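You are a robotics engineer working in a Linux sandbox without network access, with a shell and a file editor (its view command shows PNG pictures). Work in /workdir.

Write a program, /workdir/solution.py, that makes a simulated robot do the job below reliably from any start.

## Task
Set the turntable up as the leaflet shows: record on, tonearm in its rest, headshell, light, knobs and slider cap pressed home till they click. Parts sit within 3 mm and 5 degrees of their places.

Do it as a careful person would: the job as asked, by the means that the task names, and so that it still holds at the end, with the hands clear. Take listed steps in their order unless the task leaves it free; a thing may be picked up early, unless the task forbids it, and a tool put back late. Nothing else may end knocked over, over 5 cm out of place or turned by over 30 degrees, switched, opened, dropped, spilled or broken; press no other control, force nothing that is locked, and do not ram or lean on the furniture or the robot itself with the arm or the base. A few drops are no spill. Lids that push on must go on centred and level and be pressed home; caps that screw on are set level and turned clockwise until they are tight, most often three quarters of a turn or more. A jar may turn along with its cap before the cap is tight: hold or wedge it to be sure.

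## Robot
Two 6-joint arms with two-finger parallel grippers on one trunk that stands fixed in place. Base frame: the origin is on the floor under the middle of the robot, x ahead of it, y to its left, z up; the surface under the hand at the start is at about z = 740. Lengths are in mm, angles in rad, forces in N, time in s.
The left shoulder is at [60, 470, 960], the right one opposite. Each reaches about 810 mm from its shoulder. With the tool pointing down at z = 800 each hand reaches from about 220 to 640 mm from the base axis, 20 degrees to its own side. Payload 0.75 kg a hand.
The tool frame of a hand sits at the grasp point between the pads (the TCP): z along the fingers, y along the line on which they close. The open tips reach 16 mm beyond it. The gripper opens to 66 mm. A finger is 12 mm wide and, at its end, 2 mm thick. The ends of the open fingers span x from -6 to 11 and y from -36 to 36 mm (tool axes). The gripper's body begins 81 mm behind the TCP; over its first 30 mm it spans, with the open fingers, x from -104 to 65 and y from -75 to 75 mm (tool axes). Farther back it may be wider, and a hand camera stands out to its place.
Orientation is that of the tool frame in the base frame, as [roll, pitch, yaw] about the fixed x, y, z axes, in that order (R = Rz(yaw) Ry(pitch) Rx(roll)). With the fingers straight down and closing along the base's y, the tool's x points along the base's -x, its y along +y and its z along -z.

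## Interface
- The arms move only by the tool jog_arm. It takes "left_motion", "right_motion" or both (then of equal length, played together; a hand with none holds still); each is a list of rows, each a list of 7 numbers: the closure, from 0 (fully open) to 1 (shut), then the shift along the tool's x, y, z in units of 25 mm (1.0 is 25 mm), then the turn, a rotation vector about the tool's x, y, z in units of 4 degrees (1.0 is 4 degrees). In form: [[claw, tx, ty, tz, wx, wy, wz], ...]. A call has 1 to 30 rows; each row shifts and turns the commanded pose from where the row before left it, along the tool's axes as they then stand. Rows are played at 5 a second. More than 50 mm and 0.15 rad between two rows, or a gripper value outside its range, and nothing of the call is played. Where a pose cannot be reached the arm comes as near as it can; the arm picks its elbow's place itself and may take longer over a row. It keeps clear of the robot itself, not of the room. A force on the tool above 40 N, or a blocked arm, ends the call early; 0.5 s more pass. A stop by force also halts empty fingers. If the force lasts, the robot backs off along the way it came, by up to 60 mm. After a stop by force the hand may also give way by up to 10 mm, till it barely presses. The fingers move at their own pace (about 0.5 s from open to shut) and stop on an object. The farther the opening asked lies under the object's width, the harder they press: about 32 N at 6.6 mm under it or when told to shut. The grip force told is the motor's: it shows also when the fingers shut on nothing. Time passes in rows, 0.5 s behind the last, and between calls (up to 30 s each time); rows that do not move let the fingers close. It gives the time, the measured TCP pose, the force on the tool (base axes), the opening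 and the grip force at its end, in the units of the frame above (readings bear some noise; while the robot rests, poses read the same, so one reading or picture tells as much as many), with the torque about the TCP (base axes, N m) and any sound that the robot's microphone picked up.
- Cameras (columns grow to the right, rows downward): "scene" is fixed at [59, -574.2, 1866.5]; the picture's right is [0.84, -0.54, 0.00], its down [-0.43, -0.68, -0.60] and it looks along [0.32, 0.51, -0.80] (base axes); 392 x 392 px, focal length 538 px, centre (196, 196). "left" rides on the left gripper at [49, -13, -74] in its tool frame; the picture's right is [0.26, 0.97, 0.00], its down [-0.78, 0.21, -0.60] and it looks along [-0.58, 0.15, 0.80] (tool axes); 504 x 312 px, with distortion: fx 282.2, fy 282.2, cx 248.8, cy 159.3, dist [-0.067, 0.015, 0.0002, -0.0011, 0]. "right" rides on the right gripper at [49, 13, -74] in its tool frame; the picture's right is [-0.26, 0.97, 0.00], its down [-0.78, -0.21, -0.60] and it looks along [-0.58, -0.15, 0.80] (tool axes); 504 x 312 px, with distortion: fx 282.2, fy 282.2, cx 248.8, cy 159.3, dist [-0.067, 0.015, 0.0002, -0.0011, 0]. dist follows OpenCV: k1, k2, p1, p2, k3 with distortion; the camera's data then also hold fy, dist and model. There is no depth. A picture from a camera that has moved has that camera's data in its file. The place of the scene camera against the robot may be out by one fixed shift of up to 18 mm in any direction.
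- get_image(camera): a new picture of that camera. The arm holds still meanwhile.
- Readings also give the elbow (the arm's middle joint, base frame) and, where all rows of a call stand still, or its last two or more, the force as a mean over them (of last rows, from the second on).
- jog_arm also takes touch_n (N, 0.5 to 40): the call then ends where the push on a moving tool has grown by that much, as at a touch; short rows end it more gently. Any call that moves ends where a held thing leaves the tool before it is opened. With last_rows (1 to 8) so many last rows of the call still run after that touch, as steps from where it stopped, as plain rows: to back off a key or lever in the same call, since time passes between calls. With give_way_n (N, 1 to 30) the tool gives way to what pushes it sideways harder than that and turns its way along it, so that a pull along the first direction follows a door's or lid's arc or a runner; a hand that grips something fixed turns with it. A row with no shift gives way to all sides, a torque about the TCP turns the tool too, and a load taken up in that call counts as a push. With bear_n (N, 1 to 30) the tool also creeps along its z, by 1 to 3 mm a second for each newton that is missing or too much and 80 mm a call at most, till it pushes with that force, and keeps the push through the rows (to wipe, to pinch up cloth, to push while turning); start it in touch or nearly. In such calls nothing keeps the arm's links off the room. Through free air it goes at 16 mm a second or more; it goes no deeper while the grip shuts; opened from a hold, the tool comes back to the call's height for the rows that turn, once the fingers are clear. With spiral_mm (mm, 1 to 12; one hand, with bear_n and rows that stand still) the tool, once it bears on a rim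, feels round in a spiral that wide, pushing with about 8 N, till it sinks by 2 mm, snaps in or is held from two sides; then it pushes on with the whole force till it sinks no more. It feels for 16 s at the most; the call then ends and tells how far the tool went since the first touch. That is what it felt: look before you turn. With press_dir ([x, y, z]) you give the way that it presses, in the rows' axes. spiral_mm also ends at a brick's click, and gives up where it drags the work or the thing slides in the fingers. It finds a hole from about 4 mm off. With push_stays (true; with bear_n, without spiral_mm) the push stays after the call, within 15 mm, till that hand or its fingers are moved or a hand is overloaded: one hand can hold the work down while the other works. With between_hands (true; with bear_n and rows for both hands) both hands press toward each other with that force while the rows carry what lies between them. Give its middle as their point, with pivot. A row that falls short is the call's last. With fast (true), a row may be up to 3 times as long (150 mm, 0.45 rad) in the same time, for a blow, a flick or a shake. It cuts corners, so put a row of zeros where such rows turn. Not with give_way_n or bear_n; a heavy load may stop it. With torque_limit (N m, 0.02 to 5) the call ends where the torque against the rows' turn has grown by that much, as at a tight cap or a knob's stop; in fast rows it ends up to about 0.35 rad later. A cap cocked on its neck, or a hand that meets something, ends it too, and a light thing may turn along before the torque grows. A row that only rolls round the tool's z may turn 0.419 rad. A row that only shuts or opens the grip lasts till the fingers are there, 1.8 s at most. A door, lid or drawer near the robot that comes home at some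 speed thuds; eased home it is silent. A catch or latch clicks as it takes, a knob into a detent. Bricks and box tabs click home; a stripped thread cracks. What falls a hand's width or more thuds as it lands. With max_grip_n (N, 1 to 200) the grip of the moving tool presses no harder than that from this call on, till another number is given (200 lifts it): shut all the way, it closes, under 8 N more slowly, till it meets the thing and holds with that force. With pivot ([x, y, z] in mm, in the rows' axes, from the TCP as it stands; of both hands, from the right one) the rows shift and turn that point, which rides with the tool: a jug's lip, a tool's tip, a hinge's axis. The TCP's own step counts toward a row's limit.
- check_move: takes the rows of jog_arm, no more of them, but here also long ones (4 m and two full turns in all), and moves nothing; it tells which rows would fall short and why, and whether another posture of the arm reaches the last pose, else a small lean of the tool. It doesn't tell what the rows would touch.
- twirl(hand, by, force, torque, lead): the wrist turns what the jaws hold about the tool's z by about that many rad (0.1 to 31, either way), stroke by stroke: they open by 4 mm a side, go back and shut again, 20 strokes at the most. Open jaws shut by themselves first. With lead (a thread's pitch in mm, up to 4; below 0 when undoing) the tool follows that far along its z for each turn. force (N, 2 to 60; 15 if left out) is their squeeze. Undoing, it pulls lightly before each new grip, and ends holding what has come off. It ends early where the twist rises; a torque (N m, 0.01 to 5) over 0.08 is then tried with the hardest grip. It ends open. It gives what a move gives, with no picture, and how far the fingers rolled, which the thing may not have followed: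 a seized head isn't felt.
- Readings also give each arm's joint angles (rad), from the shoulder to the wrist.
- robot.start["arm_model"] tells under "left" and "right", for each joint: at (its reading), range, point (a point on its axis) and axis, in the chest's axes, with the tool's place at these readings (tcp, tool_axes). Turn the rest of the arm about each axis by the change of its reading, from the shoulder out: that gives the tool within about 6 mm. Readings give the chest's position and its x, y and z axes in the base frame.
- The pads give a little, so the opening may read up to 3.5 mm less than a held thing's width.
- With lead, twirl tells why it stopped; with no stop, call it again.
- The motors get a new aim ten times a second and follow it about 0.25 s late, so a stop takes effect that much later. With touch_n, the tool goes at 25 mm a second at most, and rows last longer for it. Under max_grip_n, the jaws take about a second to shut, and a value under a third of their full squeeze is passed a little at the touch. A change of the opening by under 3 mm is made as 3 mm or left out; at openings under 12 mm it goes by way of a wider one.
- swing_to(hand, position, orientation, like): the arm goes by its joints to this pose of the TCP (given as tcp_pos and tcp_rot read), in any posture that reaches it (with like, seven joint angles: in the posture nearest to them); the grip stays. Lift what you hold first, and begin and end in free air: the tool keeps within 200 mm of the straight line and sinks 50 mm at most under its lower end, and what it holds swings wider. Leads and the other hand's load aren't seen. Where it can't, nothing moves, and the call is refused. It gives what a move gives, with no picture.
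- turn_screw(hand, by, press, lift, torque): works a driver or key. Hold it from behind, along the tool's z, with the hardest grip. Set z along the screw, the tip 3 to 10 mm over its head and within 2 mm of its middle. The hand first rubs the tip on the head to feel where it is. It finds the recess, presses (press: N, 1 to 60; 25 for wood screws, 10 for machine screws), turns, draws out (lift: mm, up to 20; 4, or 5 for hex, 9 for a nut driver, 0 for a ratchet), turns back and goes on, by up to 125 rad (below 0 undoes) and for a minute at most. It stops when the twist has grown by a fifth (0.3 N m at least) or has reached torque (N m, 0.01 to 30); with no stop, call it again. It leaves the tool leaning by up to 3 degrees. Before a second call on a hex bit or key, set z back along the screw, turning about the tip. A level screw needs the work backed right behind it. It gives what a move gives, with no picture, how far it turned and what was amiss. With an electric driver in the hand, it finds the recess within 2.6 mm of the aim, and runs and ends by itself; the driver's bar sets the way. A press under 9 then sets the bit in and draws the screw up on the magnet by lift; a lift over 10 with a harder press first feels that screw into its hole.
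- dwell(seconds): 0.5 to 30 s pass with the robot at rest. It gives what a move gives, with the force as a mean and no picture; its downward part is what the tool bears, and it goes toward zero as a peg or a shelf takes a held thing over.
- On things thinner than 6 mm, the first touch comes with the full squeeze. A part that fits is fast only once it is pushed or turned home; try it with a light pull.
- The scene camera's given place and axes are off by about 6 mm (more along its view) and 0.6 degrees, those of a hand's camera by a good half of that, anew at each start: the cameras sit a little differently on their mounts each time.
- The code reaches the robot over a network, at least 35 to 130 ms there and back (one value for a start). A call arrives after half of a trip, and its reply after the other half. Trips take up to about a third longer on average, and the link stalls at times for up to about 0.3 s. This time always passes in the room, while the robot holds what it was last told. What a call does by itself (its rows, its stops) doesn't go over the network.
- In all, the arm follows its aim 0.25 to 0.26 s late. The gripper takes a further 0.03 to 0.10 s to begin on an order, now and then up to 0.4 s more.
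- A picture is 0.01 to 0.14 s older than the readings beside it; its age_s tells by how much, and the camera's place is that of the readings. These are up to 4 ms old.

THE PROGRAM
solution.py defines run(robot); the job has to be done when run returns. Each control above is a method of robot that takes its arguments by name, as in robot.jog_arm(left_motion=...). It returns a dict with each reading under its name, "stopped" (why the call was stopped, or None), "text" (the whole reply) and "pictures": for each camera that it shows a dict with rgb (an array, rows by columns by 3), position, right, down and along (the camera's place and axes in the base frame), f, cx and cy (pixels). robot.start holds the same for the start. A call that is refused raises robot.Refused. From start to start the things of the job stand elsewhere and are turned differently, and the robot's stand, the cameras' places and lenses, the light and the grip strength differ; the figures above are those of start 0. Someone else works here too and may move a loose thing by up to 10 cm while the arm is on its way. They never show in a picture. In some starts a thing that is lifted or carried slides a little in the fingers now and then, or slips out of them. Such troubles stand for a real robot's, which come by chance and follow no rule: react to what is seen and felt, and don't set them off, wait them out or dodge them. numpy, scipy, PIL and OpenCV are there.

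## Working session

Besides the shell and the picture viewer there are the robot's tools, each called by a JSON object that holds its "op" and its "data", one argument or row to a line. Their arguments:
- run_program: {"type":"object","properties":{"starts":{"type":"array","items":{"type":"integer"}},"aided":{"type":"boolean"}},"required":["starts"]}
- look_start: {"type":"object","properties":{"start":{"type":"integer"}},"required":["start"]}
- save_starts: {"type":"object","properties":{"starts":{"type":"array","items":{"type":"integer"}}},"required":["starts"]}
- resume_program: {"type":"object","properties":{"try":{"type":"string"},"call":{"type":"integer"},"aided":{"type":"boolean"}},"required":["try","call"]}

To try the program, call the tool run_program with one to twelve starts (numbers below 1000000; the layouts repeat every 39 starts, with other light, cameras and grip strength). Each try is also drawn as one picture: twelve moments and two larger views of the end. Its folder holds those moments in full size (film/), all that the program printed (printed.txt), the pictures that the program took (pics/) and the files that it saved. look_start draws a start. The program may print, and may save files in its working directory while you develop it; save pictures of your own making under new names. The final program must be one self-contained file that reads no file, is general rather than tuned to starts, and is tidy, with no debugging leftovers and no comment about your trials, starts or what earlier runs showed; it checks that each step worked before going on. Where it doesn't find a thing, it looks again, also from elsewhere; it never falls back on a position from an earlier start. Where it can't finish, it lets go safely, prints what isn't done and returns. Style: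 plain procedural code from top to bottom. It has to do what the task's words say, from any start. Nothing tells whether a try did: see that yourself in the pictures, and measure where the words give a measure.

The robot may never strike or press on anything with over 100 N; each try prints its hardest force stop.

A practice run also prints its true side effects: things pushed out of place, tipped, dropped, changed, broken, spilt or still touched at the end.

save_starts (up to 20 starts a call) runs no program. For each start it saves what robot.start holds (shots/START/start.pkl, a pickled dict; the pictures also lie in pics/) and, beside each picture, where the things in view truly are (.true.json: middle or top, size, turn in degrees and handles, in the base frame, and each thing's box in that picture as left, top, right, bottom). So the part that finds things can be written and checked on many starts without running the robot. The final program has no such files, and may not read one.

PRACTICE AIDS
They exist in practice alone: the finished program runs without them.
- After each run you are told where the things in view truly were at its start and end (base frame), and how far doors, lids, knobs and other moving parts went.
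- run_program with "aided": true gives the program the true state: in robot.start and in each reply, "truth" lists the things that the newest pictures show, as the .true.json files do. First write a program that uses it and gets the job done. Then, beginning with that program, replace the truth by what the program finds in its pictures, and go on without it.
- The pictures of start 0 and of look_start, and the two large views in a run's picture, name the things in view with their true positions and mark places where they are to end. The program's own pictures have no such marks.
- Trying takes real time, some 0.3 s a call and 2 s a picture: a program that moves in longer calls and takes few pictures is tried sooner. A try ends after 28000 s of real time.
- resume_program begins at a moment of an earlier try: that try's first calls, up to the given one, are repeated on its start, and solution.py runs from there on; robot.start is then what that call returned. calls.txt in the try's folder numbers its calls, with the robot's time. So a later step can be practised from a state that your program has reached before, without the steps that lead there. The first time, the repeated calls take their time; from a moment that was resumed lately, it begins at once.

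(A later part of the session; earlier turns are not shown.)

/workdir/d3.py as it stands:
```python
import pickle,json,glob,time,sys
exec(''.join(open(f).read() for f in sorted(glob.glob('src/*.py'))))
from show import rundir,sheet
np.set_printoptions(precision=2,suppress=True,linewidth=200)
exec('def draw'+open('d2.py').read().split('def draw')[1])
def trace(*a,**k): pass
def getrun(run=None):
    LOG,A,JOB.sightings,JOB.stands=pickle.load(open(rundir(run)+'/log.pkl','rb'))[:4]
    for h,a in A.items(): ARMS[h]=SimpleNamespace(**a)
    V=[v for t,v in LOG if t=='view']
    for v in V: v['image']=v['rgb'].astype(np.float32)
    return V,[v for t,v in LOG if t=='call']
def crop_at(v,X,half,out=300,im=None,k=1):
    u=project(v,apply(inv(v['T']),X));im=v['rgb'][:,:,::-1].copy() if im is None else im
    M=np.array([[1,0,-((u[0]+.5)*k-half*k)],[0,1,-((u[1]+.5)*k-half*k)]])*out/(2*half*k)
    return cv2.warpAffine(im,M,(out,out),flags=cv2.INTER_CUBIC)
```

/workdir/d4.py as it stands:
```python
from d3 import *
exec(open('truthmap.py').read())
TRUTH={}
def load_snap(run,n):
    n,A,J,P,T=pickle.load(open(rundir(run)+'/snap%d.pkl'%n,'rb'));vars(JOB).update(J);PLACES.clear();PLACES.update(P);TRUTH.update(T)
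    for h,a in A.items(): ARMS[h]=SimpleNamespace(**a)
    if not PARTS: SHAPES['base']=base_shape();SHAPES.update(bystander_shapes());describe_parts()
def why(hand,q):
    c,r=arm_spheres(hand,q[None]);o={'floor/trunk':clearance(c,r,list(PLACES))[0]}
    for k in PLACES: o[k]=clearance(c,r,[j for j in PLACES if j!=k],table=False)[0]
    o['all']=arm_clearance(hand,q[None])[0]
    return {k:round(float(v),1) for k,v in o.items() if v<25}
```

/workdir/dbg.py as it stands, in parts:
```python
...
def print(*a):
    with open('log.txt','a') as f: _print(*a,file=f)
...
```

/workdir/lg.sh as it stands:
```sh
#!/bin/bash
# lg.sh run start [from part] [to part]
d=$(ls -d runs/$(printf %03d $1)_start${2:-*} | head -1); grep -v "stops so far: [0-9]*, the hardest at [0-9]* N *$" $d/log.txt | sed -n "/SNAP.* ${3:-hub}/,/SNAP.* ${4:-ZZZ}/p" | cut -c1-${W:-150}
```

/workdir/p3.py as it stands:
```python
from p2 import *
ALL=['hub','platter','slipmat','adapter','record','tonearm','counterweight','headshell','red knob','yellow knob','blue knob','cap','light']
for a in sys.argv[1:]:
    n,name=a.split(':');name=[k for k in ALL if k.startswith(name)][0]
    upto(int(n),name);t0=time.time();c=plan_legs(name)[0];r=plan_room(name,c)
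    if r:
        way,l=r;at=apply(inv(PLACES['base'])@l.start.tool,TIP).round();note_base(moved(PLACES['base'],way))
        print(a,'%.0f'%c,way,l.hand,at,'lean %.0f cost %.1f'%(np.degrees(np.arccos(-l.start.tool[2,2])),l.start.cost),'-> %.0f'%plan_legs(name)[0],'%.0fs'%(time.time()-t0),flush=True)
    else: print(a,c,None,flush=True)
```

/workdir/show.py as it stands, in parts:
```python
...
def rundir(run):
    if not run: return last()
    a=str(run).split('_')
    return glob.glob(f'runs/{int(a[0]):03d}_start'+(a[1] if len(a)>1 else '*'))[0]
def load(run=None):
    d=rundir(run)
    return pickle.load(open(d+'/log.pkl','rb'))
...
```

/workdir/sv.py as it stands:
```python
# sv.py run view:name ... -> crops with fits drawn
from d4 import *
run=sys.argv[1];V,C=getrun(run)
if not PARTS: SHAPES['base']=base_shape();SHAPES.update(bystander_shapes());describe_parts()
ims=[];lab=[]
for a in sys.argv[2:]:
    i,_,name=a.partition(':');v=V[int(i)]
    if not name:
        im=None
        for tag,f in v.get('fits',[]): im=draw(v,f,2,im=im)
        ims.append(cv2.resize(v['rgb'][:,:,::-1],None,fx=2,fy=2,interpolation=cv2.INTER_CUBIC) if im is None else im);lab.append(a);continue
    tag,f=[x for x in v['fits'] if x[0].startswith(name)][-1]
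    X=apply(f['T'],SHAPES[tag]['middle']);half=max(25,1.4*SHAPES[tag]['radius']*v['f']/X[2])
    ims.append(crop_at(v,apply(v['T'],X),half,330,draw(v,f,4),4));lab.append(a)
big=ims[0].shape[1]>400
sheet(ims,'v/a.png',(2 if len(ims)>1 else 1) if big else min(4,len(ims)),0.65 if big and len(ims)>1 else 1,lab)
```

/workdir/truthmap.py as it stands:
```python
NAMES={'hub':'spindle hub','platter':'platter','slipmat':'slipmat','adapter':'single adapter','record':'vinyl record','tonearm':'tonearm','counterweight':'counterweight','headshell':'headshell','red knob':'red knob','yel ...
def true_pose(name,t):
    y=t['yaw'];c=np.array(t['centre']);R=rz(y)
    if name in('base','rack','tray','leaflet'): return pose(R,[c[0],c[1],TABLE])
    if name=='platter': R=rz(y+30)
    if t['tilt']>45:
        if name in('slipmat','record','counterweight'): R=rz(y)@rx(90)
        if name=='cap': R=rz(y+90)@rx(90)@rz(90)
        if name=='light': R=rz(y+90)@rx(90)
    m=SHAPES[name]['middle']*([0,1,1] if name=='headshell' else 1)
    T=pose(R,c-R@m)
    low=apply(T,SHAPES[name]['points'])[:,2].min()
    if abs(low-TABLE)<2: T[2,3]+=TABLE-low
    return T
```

```bash
cd /workdir; python p3.py 5:plat 24:plat 30:plat 35:rec 26:rec; python p2.py 5:plat 24:plat 35:rec;  W=125 ./lg.sh 39 108 platter | grep -v "call \|support\|hold ch" | head -30
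```

```text
5:plat 9.71985655939251 None
24:plat 8.27465566211878 None
30:plat 9.7744390555009 None
35:rec 17.445218121190578 None
26:rec 16.31014959928016 None
5 platter at [418. 376. 740.] z [0. 0. 1.] seat [550. -43. 792.]
   start stances 489 free 86 of 400 best 0.8 hands {0}
   seat stances 286 free 270 of 286 best 0.9 hands {0, 1}
24 platter at [398. 247. 740.] z [0. 0. 1.] seat [536.  23. 792.]
   start stances 499 free 97 of 400 best 0.8 hands {0}
   seat stances 323 free 295 of 323 best 0.9 hands {0, 1}
35 record at [673. 360. 835.] z [-0.97  0.26  0.  ] seat [572. 120. 808.]
   start stances 16 free 16 of 16 best 9.3 hands {0}
   seat stances 282 free 204 of 282 best 3.2 hands {0, 1}
SNAP 105 platter
 105  158 PLAN platter 8.2 L0/0(cam above)+L45/45(cam below)
 112  175 settled miss [-0.1 -0.8 0.4 -0.2 0.1 0.1]
 113  176 shut width 55.6 wanted 55.4 miss [0.1 -0.7 0.5 -0.1 0.0 -0.1]
 115  178 PLAN platter 6.3 L1/1(cam below)+L45/45(cam below)
 121  188 down miss [1.2 -0.8 0.6 -0.1 -0.4 0.0]
 125  194 PLAN platter 7.1 L0/0(cam above)+L45/45(cam below)
 132  211 settled miss [0.3 -0.7 0.7 0.2 0.1 -0.1]
 133  212 shut width 55.6 wanted 55.4 miss [0.3 -0.7 0.9 0.2 0.1 -0.1]
 135  214 PLAN platter 6.6 L1/1(cam below)+L45/45(cam below)
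 140  223 down miss [-0.0 -0.8 0.7 -0.3 -0.2 -0.1]
 144  229 PLAN platter 7.2 L0/0(cam above)+L45/45(cam below)
 152  247 settled miss [-0.1 0.2 0.8 0.1 0.2 -0.1]
 153  248 shut width 55.6 wanted 55.4 miss [1.0 -0.5 1.0 -0.0 -0.0 0.0]
 155  250 PLAN platter 6.7 L1/1(cam below)+L45/45(cam below)
 160  259 down miss [-0.6 1.0 0.5 -0.1 -0.2 0.1]
 164  266 PLAN platter 7.1 L0/0(cam above)+L45/45(cam below)
 172  284 settled miss [-0.9 0.3 -0.2 0.0 0.2 -0.0]
 173  285 shut width 55.6 wanted 55.4 miss [-0.8 0.3 0.1 0.0 0.2 -0.0]
 175  287 PLAN platter 6.0 L1/1(cam below)+L45/45(cam below)
 180  295 down miss [1.4 0.1 0.3 -0.1 -0.4 0.0]
 184  301 PLAN platter 7.2 L0/0(cam above)+L45/45(cam below)
 194  322 settled miss [0.3 0.6 -0.2 0.1 0.2 -0.2]
 195  323 shut width 55.6 wanted 55.4 miss [1.3 0.4 -0.4 0.1 0.1 -0.2]
 197  325 PLAN platter 5.9 L1/1(cam below)+L45/45(cam below)
 202  334 down miss [2.1 0.6 0.5 -0.2 -0.4 0.1]
 206  340 PLAN platter 7.3 L0/0(cam above)+L45/45(cam below)
 212  356 settled miss [0.1 0.8 0.3 0.2 -0.0 -0.1]
 213  358 shut width 55.6 wanted 55.4 miss [-0.9 0.4 0.6 -0.1 -0.0 -0.5]
 215  360 PLAN platter 6.5 L1/1(cam below)+L45/45(cam below)
```

```bash
cd /workdir; W=125 ./lg.sh 39 88 counterweight headshell | grep -v "call \|hold ch\|PLAN" | awk '/ tow miss/{n++; if(n%3!=1)next} {print}' | head -40; grep -B3 "shut on the hub" runs/039_start{104,113,89}/log.txt | cut -c1-150
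```

```text
SNAP 310 counterweight
 317  579 base v58 support 0.88 count 135 surprise 2.3
 322  587 settled miss [0.7 0.5 -0.3 -0.2 -0.1 -0.2]
 323  588 shut width 17.2 wanted 17.9 miss [-0.1 0.3 -0.2 -0.1 -0.1 0.1]
 323  588 tow miss [-29.7 -29.7 0.0 0.0 0.0 0.0] force [-4.2 3.7 2.5]
 326  593 tow miss [-29.9 -29.6 0.3 -0.1 0.2 -1.0] force [-0.4 5.4 3.0]
 329  597 tow miss [-30.0 -29.4 0.4 -0.5 0.4 -2.1] force [-0.5 11.4 0.8]
 332  601 tow miss [-30.1 -29.4 0.6 -0.7 0.6 -2.8] force [6.0 9.6 2.9]
 335  606 tow miss [-30.1 -29.1 0.7 -0.8 0.6 -3.0] force [8.0 12.6 2.9]
 345  620 base v59 support 0.97 count 422 surprise 0.1
 345  620 towed way [-29.7 -29.7 0.0] by [-0.1 0.2 0.0] turn 0.4
 349  654 base v60 support 0.93 count 120 surprise 0.9
 354  662 settled miss [-0.4 0.3 -1.1 -0.4 0.1 0.1]
 355  664 shut width 17.2 wanted 17.9 miss [-0.7 0.5 -1.2 -0.3 0.1 0.1]
 355  664 tow miss [-29.6 -29.9 0.0 0.0 0.0 0.0] force [-4.6 4.5 2.7]
 358  668 tow miss [-29.7 -30.0 0.1 -0.1 0.1 -1.2] force [-2.2 6.8 1.9]
 361  672 tow miss [-29.9 -30.1 0.6 -0.5 0.3 -2.5] force [-2.6 14.0 1.7]
 364  677 tow miss [-30.1 -29.9 0.8 -0.7 0.4 -2.7] force [2.4 12.8 3.9]
 367  681 tow miss [-29.8 -29.7 1.1 -0.9 0.7 -3.0] force [10.0 9.7 5.3]
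     MOVED 369 turntable base [-2. -2.  0.] turn 0 tilt 0
     MOVED 369 spindle hub [-2. -2.  0.] turn 1 tilt 0
     MOVED 369 platter [-2. -3.  0.] turn 1 tilt 0
     MOVED 369 slipmat [-2. -3.  0.] turn 0 tilt 180
     MOVED 369 single adapter [-2. -2.  0.] turn 0 tilt 0
     MOVED 369 vinyl record [-2. -2.  0.] turn 0 tilt 180
     MOVED 369 tonearm [-2. -2.  0.] turn 0 tilt 90
 377  695 base v61 support 0.98 count 413 surprise 0.1
 377  695 towed way [-29.6 -29.9 0.0] by [-3.2 -2.5 0.0] turn 0.4
 381  729 base v62 support 0.91 count 120 surprise 0.7
 385  736 settled miss [-0.6 0.3 -0.7 -0.1 -0.1 -0.0]
 386  738 shut width 17.2 wanted 17.9 miss [-1.1 0.2 -0.7 -0.1 0.0 -0.0]
 386  738 tow miss [-26.5 -27.2 0.0 0.0 0.0 0.0] force [-1.6 2.2 3.0]
 389  742 tow miss [-26.7 -27.1 0.2 -0.3 0.3 -1.4] force [-4.0 11.1 1.6]
 392  746 tow miss [-26.7 -27.1 0.5 -0.7 0.3 -2.1] force [-1.7 13.9 1.0]
 395  751 tow miss [-26.8 -27.1 0.6 -0.9 0.4 -2.5] force [-0.9 18.4 1.6]
 398  755 tow miss [-27.0 -26.6 0.8 -0.9 0.5 -2.6] force [10.3 10.5 7.4]
     MOVED 399 turntable base [-3. -3.  0.] turn 1 tilt 0
     MOVED 399 spindle hub [-3. -3.  0.] turn 0 tilt 0
     MOVED 399 platter [-3. -4.  0.] turn 0 tilt 0
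     MOVED 399 slipmat [-3. -4.  0.] turn 0 tilt 180
runs/039_start104/log.txt-  80  119 hub v24 support 0.92 count 372 surprise 1.8
runs/039_start104/log.txt-  83  125 settled miss [0.7 -0.5 -0.0 -0.1 0.0 0.0]
runs/039_start104/log.txt-  84  126 shut width 47.4 wanted 36 miss [1.0 0.9 0.7 0.2 0.0 0.4]
runs/039_start104/log.txt:  85  128 SETBACK why Setback("the fingers didn't shut on the hub as they should")
--
runs/039_start113/log.txt-  74  114 hub v23 support 0.96 count 455 surprise 2.4
runs/039_start113/log.txt-  77  120 settled miss [0.4 0.2 0.8 0.1 -0.1 0.3]
runs/039_start113/log.txt-  78  121 shut width 47.4 wanted 36 miss [-0.1 1.2 0.1 0.3 0.0 0.1]
runs/039_start113/log.txt:  79  122 SETBACK why Setback("the fingers didn't shut on the hub as they should")
--
runs/039_start89/log.txt-  87  135 hub v27 support 0.81 count 452 surprise 1.5
runs/039_start89/log.txt-  89  139 settled miss [-0.1 0.4 0.9 0.0 -0.2 -0.1]
runs/039_start89/log.txt-  90  140 shut width 47.3 wanted 36 miss [-0.2 0.2 1.4 0.1 -0.1 -0.2]
runs/039_start89/log.txt:  91  142 SETBACK why Setback("the fingers didn't shut on the hub as they should")
```

```bash
cd /workdir; grep -A3 "^ 33[67] " runs/039_start88/log.txt | cut -c1-220 | head; python - <<'EOF'
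from d4 import *
LOG=pickle.load(open(rundir('39_88')+'/log.pkl','rb'))[0]
for t,o in LOG:
    if t=='play' and 323<=o['n']<=340: print(o['n'],o['a1']-o['q1'],o['q1'],o['force'])
    if t=='call' and 336<=o['n']<=338: print(o['r']['stopped'])
EOF
python sv.py 39_104 24:hub; grep -h "hub v\|PLAN hub" runs/039_start104/log.txt | head -5
```

```text
 336  607 tow miss [-29.8 -29.0 0.7 -0.9 0.6 -3.0] force [6.3 16.1 3.1]
 337  608 tow miss [-29.6 -28.7 0.8 -0.8 0.6 -3.0] force [11.4 11.6 5.0]
     call 338 jog_arm stopped in row 4 (left hand): the arm was blocked; the commanded pose is now the measured one 
 345  620 base v59 support 0.97 count 422 surprise 0.1
 345  620 towed way [-29.7 -29.7 0.0] by [-0.1 0.2 0.0] turn 0.4
323 [-0.   -0.01 -0.02 -0.   -0.   -0.  ] [ 0.86  0.85  1.11 -0.13  1.01 -2.66] [-4.22  3.72  2.52]
324 [ 0.01 -0.01 -0.02 -0.   -0.    0.01] [ 0.86  0.85  1.11 -0.13  1.01 -2.66] [-6.22  7.65  3.45]
325 [ 0.02 -0.01 -0.02 -0.    0.    0.01] [ 0.86  0.85  1.11 -0.13  1.01 -2.65] [-1.08  3.96  2.93]
326 [ 0.03 -0.01 -0.02  0.    0.    0.01] [ 0.86  0.85  1.11 -0.13  1.01 -2.63] [-0.4   5.38  3.01]
327 [ 0.04 -0.01 -0.02  0.    0.    0.01] [ 0.86  0.85  1.11 -0.14  1.02 -2.62] [-4.32 11.64  1.89]
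328 [ 0.04 -0.01 -0.02  0.01 -0.   -0.  ] [ 0.86  0.85  1.1  -0.14  1.02 -2.61] [-3.72 13.29  2.31]
329 [ 0.05 -0.01 -0.02  0.01 -0.    0.  ] [ 0.87  0.86  1.1  -0.14  1.02 -2.61] [-0.53 11.45  0.82]
330 [ 0.06 -0.01 -0.02  0.01 -0.    0.  ] [ 0.87  0.86  1.1  -0.15  1.03 -2.6 ] [-0.91 14.04  1.36]
331 [ 0.07 -0.01 -0.02  0.02 -0.   -0.  ] [ 0.87  0.86  1.1  -0.15  1.03 -2.59] [ 1.8  12.3   1.38]
332 [ 0.08 -0.01 -0.02  0.02 -0.   -0.01] [ 0.87  0.86  1.1  -0.15  1.03 -2.59] [6.05 9.55 2.9 ]
333 [ 0.09 -0.01 -0.01  0.03 -0.01 -0.01] [ 0.87  0.86  1.1  -0.16  1.03 -2.59] [ 2.45 14.7   1.51]
334 [ 0.1  -0.01 -0.01  0.03 -0.01 -0.  ] [ 0.87  0.86  1.09 -0.15  1.03 -2.59] [ 2.7  16.15  1.82]
335 [ 0.11 -0.01 -0.01  0.03 -0.01 -0.01] [ 0.87  0.86  1.09 -0.16  1.03 -2.59] [ 7.99 12.64  2.91]
None
336 [ 0.12 -0.01 -0.01  0.04 -0.01 -0.  ] [ 0.87  0.86  1.09 -0.15  1.03 -2.59] [ 6.29 16.06  3.09]
None
337 [ 0.13 -0.01 -0.01  0.04 -0.01 -0.  ] [ 0.87  0.86  1.09 -0.16  1.03 -2.58] [11.45 11.56  5.03]
stopped in row 4 (left hand): the arm was blocked; the commanded pose is now the measured one
338 [ 0.   -0.03 -0.01 -0.   -0.    0.  ] [ 0.87  0.86  1.1  -0.15  1.03 -2.58] [15.67  9.58  6.13]
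339 [ 0.   -0.02 -0.01 -0.    0.   -0.  ] [ 0.87  0.86  1.1  -0.15  1.03 -2.58] [-4.87  5.64  0.77]
340 [ 0.   -0.02 -0.01  0.    0.   -0.  ] [ 0.87  0.86  1.1  -0.16  1.03 -2.58] [-2.81  3.63  0.9 ]
  74   82 PLAN hub 3.3 R23/22(cam below)+L30/30(cam below)
  80  119 hub v24 support 0.92 count 372 surprise 1.8
  87  133 PLAN hub 3.3 R22/22(cam below)+L30/30(cam below)
  91  137 hub v25 support 0.90 count 368 surprise 0.7
  96  145 hub v26 support 0.84 count 425 surprise 1.3
```

```bash
cd /workdir; W=130 ./lg.sh 39 89 tonearm | grep -v "call \|base v\|^ *[0-9]* *[0-9]* settled" | head -62; 
```

```text
SNAP 275 tonearm
 275  452 PLAN tonearm 5.7 R37/37(cam below)+L30/30(cam below)
 283  466 tonearm v55 support 0.99 count 162 surprise 1.2
 288  474 shut width 26.4 wanted 28 miss [-0.2 0.3 -1.4 0.3 0.1 -0.3]
 290  476 tonearm v56 support 0.98 count 144 surprise 0.7
 290  476 hold change [-0.2 -0.2 -0.1 -1.0 0.0 -0.2]
 290  476 PLAN tonearm 3.3 R37/37(cam below)+L30/30(cam below)
 294  483 tonearm v57 support 0.99 count 142 surprise 0.2
 294  483 hold change [0.1 0.0 -0.0 0.2 0.1 -0.1]
 296  486 down miss [0.4 -1.6 0.3 -0.1 0.1 -0.4]
 300  493 tonearm v58 support 0.98 count 159 surprise 0.6
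 300  493 PLAN tonearm 2.2 L30/30(cam below)
 307  503 tonearm v59 support 0.95 count 171 surprise 1.5
 310  509 shut width 27.1 wanted 28 miss [-2.1 0.6 -1.4 0.1 0.2 -0.2]
 312  511 tonearm v60 support 0.90 count 160 surprise 1.1
 312  511 hold change [-0.6 -0.5 -0.2 0.4 -0.1 -0.2]
 312  511 PLAN tonearm 1.6 L30/30(cam below)
 318  518 tonearm v62 support 0.84 count 161 surprise 0.2
 318  518 hold change [0.1 0.1 0.2 0.1 0.2 -0.1]
 324  528 close miss [-0.0 0.0 1.6 0.1 -0.4 -0.1]
 326  531 stuck goal 1.2 left 3.9 miss [-0.1 -0.1 -0.0 0.3 0.0 -0.2]
 327  538 in left -0.8 miss [0.7 -0.2 0.8 0.3 -0.3 -0.4]
 329  541 press n 5.0 left -0.9 miss [1.2 -0.2 0.9 0.3 -0.3 -0.0] force [1.4 -0.5 -1.3]
 333  547 tonearm v63 support 0.94 count 174 surprise 0.6
 333  547 result off [-0.1 -0.0 -0.3] tilt 0.1
     TRUE tonearm [-0.09  0.49 -0.85] tilt 90 yaw 0
SNAP 333 counterweight
 333  547 PLAN counterweight 9.8 R37/53(cam below)+L53/39(cam above)
 333  547 PLAN counterweight 12.7 R37/53(cam below)+L53/42(cam above)
 333  547 PLAN counterweight 10.3 R37/53(cam below)+L53/42(cam above)
 333  547 PLAN counterweight 9.2 R37/53(cam below)+L53/39(cam above)
 333  547 PLAN counterweight 8.9 R37/53(cam below)+L53/39(cam above)
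 333  547 PLAN counterweight 9.0 R37/53(cam below)+L53/39(cam above)
 333  547 PLAN counterweight 9.7 R37/53(cam below)+L53/39(cam above)
 333  547 PLAN counterweight 11.3 R37/53(cam below)+L53/42(cam above)
 333  547 PLAN counterweight 24.6 R37/53(cam below)+L45/48(cam below)
 340  587 counterweight v64 support 0.87 count 97 surprise 1.3
 346  597 shut width 26.8 wanted 28 miss [-0.3 -0.1 -0.2 0.1 0.2 -0.3]
 348  599 counterweight v65 support 0.99 count 83 surprise 0.7
 348  599 hold change [-0.1 -0.3 -0.2 0.2 -0.7 -0.2]
 348  599 PLAN counterweight inf 
 348  599 PLAN counterweight inf 
 348  599 PLAN counterweight inf 
 348  599 PLAN counterweight inf 
 348  599 PLAN counterweight inf 
 348  599 PLAN counterweight inf 
 348  599 PLAN counterweight inf 
 348  599 PLAN counterweight inf 
 348  599 PLAN counterweight inf 
 354  637 down miss [-1.1 -0.1 1.2 -0.0 0.3 -0.0]
 357  643 PLAN counterweight 7.7 R44/8(cam below)+L53/39(cam above)
 362  654 counterweight v66 support 0.07 count 131 surprise 0.4
 362  654 counterweight v66 support 0.49 count 125 surprise 4.7
 362  654 SETBACK why Missing('counterweight')
 366  660 PLAN counterweight 7.5 R0/0(cam below)+L53/39(cam above)
 370  670 counterweight v68 support 0.88 count 128 surprise 0.9
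 374  677 shut width 26.6 wanted 28 miss [1.2 0.2 0.4 0.0 -0.1 -0.2]
 376  679 counterweight v69 support 0.94 count 132 surprise 2.3
 376  679 hold change [0.1 0.8 -0.7 0.4 -2.7 0.2]
 376  679 PLAN counterweight 7.1 R3/3(cam above)+L53/39(cam above)
 380  688 counterweight v70 support 0.91 count 133 surprise 0.9
 380  688 hold change [0.4 0.1 -0.1 0.5 -1.1 0.1]
```

```bash
cd /workdir; W=150 ./lg.sh 39 92 platter slipmat | grep -v "base v\|^ *[0-9]* *[0-9]* settled" | head -42;  W=130 ./lg.sh 39 92 tonearm counterw| grep -v "call \|base v\|settled\|support" | head -50
```

```text
SNAP 122 platter
 122  170 PLAN platter 7.3 L0/0(cam above)+L45/45(cam below)
 127  186 platter v35 support 0.84 count 591 surprise 1.5
 127  186 platter v35 support 0.72 count 575 surprise 0.9
 127  186 platter v35 support 0.72 count 576 surprise 0.7
 127  186 platter v35 support 0.69 count 583 surprise 0.7
 127  186 platter v35 support 0.71 count 586 surprise 0.7
 127  186 platter v35 support 0.70 count 593 surprise 0.9
 127  186 platter v35 support 0.72 count 592 surprise 0.9
 127  186 platter v35 support 0.84 count 591 surprise 0.3
 127  186 platter v35 support 0.67 count 592 surprise 0.8
 127  186 platter v35 support 0.67 count 592 surprise 0.5
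 127  186 platter v35 support 0.67 count 590 surprise 1.0
 127  186 platter v35 support 0.69 count 580 surprise 0.8
 127  186 platter v35 support 0.72 count 571 surprise 0.4
 130  193 shut width 55.8 wanted 55.4 miss [0.4 -0.6 0.1 0.0 -0.0 -0.2]
 132  195 platter v36 support 0.81 count 537 surprise 0.6
 132  195 hold change [-0.1 -0.1 0.0 0.6 -0.1 0.3]
 132  195 PLAN platter 5.5 L1/1(cam above)+L45/45(cam below)
 135  205 platter v37 support 0.83 count 536 surprise 0.2
 135  205 hold change [0.2 0.1 -0.0 0.0 -0.0 0.0]
 137  209 down miss [-1.1 0.5 -0.0 0.0 0.1 0.1]
 141  214 platter v38 support 0.89 count 598 surprise 0.4
 141  214 platter v38 support 0.78 count 588 surprise 1.1
 141  214 platter v38 support 0.77 count 590 surprise 1.2
 141  214 platter v38 support 0.76 count 591 surprise 1.1
 141  214 platter v38 support 0.76 count 600 surprise 1.3
 141  214 platter v38 support 0.75 count 600 surprise 1.0
 141  214 platter v38 support 0.75 count 600 surprise 1.2
 141  214 platter v38 support 0.89 count 598 surprise 0.0
 141  214 platter v38 support 0.89 count 597 surprise 1.8
 141  214 platter v38 support 0.72 count 597 surprise 1.2
 141  214 platter v38 support 0.71 count 599 surprise 1.1
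 141  214 platter v38 support 0.74 count 586 surprise 1.1
 141  214 platter v38 support 0.78 count 586 surprise 1.5
 141  214 PLAN platter 4.9 L45/45(cam below)
 146  223 platter v39 support 0.86 count 614 surprise 1.1
 146  223 platter v39 support 0.72 count 584 surprise 0.6
 146  223 platter v39 support 0.71 count 593 surprise 0.8
 146  223 platter v39 support 0.71 count 587 surprise 1.3
 146  223 platter v39 support 0.67 count 594 surprise 0.8
 146  223 platter v39 support 0.70 count 603 surprise 0.5
SNAP 357 tonearm
 357  688 PLAN tonearm 6.4 R23/22(cam above)
 368  707 shut width 26.4 wanted 28 miss [-0.2 -0.4 0.1 -0.2 0.2 -0.3]
 370  709 hold change [0.3 0.6 -0.1 0.1 -0.4 -0.6]
 370  709 PLAN tonearm 3.2 R23/23(cam above)
 371  711 swing refused q [0.4 0.6 1.1 0.2 1.5 0.6] to [1.1 1.1 0.4 -0.5 1.7 -1.6]
 378  734 hold change [-2.7 -1.0 4.4 -1.7 2.5 -0.1]
 382  740 close miss [-0.0 -0.4 0.2 0.1 -0.0 -0.2]
 384  743 in left 0.3 miss [0.6 0.1 -0.3 0.2 -0.3 -0.4]
 386  746 press n 5.0 left -3.5 miss [1.0 0.6 3.5 0.0 -0.3 0.1] force [-3.5 -5.7 4.6]
 390  753 result off [1.2 1.2 -9.7] tilt 7.4
 390  753 SETBACK why Setback('the tonearm is 10 mm off its place')
 390  753 PLAN tonearm 1.5 L15/22(cam above)
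 405  773 shut width 27.0 wanted 28 miss [-0.0 -0.5 -2.0 0.2 0.2 0.2]
 407  776 hold change [-0.3 0.1 -4.3 -1.3 4.7 -0.2]
 407  776 PLAN tonearm 0.8 L18/18(cam above)
 412  780 hold change [2.7 -0.6 -3.0 1.8 2.4 0.0]
 416  787 close miss [-0.2 -0.1 -0.9 0.1 -0.2 -0.2]
 418  790 stuck goal 7.3 left 13.0 miss [-0.3 0.7 0.0 0.4 0.2 0.3]
 421  800 in left 1.2 miss [0.2 0.3 -1.2 0.1 -0.1 0.3]
 423  803 press n 5.0 left -0.4 miss [-0.1 0.3 0.4 0.1 0.0 -0.2] force [-2.6 2.8 6.7]
 427  809 result off [-0.4 1.5 -5.2] tilt 2.8
 427  809 SETBACK why Setback('the tonearm is 5 mm off its place')
 427  809 PLAN tonearm 1.5 L20/22(cam below)
 436  823 shut width 27.0 wanted 28 miss [-0.9 0.1 -0.5 0.4 -0.0 -0.0]
 438  825 hold change [1.2 -0.1 -1.7 0.2 -4.4 0.7]
 438  825 PLAN tonearm 0.7 L18/18(cam below)
 443  830 hold change [0.0 -0.0 -0.0 0.1 -0.0 -0.0]
 454  844 close miss [0.2 0.3 -0.4 0.2 -0.0 -0.2]
 457  849 in left 0.7 miss [0.2 0.5 -0.7 -0.0 -0.2 -0.1]
 459  852 press n 5.0 left -0.6 miss [0.2 0.7 0.6 0.1 0.1 -0.1] force [1.8 -4.3 10.1]
 463  859 result off [-0.1 0.1 -0.6] tilt 0.1
     TRUE tonearm [ 0.    0.5  -0.85] tilt 90 yaw 0
SNAP 463 counterweight
```

```bash
cd /workdir && wc -l src/*.py dbg.py && cat mk.sh sm.sh lg.sh ed.py
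```

```text
    97 src/00_head.py
    82 src/10_geom.py
   119 src/20_shapes.py
    69 src/25_base.py
    99 src/27_parts.py
   164 src/30_fit.py
   129 src/40_kin.py
   168 src/50_move.py
   169 src/55_travel.py
   114 src/60_sight.py
   133 src/65_find.py
    83 src/67_survey.py
   189 src/70_plan.py
   317 src/80_handle.py
   104 src/90_job.py
   111 dbg.py
  2147 total
#!/bin/bash
cat src/*.py dbg.py "$@" > solution.py && python -c "import solution;solution.run"
#!/bin/bash
for d in runs/$(printf %03d $1)_start${2:-*}; do echo "== $d"; grep -E "${3:-SETBACK|MOVED|Stopped|done|set up|REFUSED|RSS}" $d/log.txt | sed 's/SETBACK why Setback//' | cut -c1-${W:-130} | awk '{k=$0; sub(/^ *[0-9]+ +[0-9]+ /,"",k); gsub(/[0-9]+/,"",k); if(k==p){n++}else{if(n)print "   (x" n+1 ")"; n=0; print}; p=k} END{if(n)print "   (x" n+1 ")"}'; tail -3 $d/printed.txt; done
#!/bin/bash
# lg.sh run start [from part] [to part]
d=$(ls -d runs/$(printf %03d $1)_start${2:-*} | head -1); grep -v "stops so far: [0-9]*, the hardest at [0-9]* N *$" $d/log.txt | sed -n "/SNAP.* ${3:-hub}/,/SNAP.* ${4:-ZZZ}/p" | cut -c1-${W:-150}
def sub(p,*pairs):
    s=open(p).read()
    for a,b in zip(pairs[::2],pairs[1::2]):
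        assert s.count(a)==1,(p,a,s.count(a));s=s.replace(a,b)
    open(p,'w').write(s)
def cut(p,a,b,new):
    s=open(p).read();i=s.index(a);j=s.index(b,i+1) if b else len(s)
    open(p,'w').write(s[:i]+new+s[j:])
```

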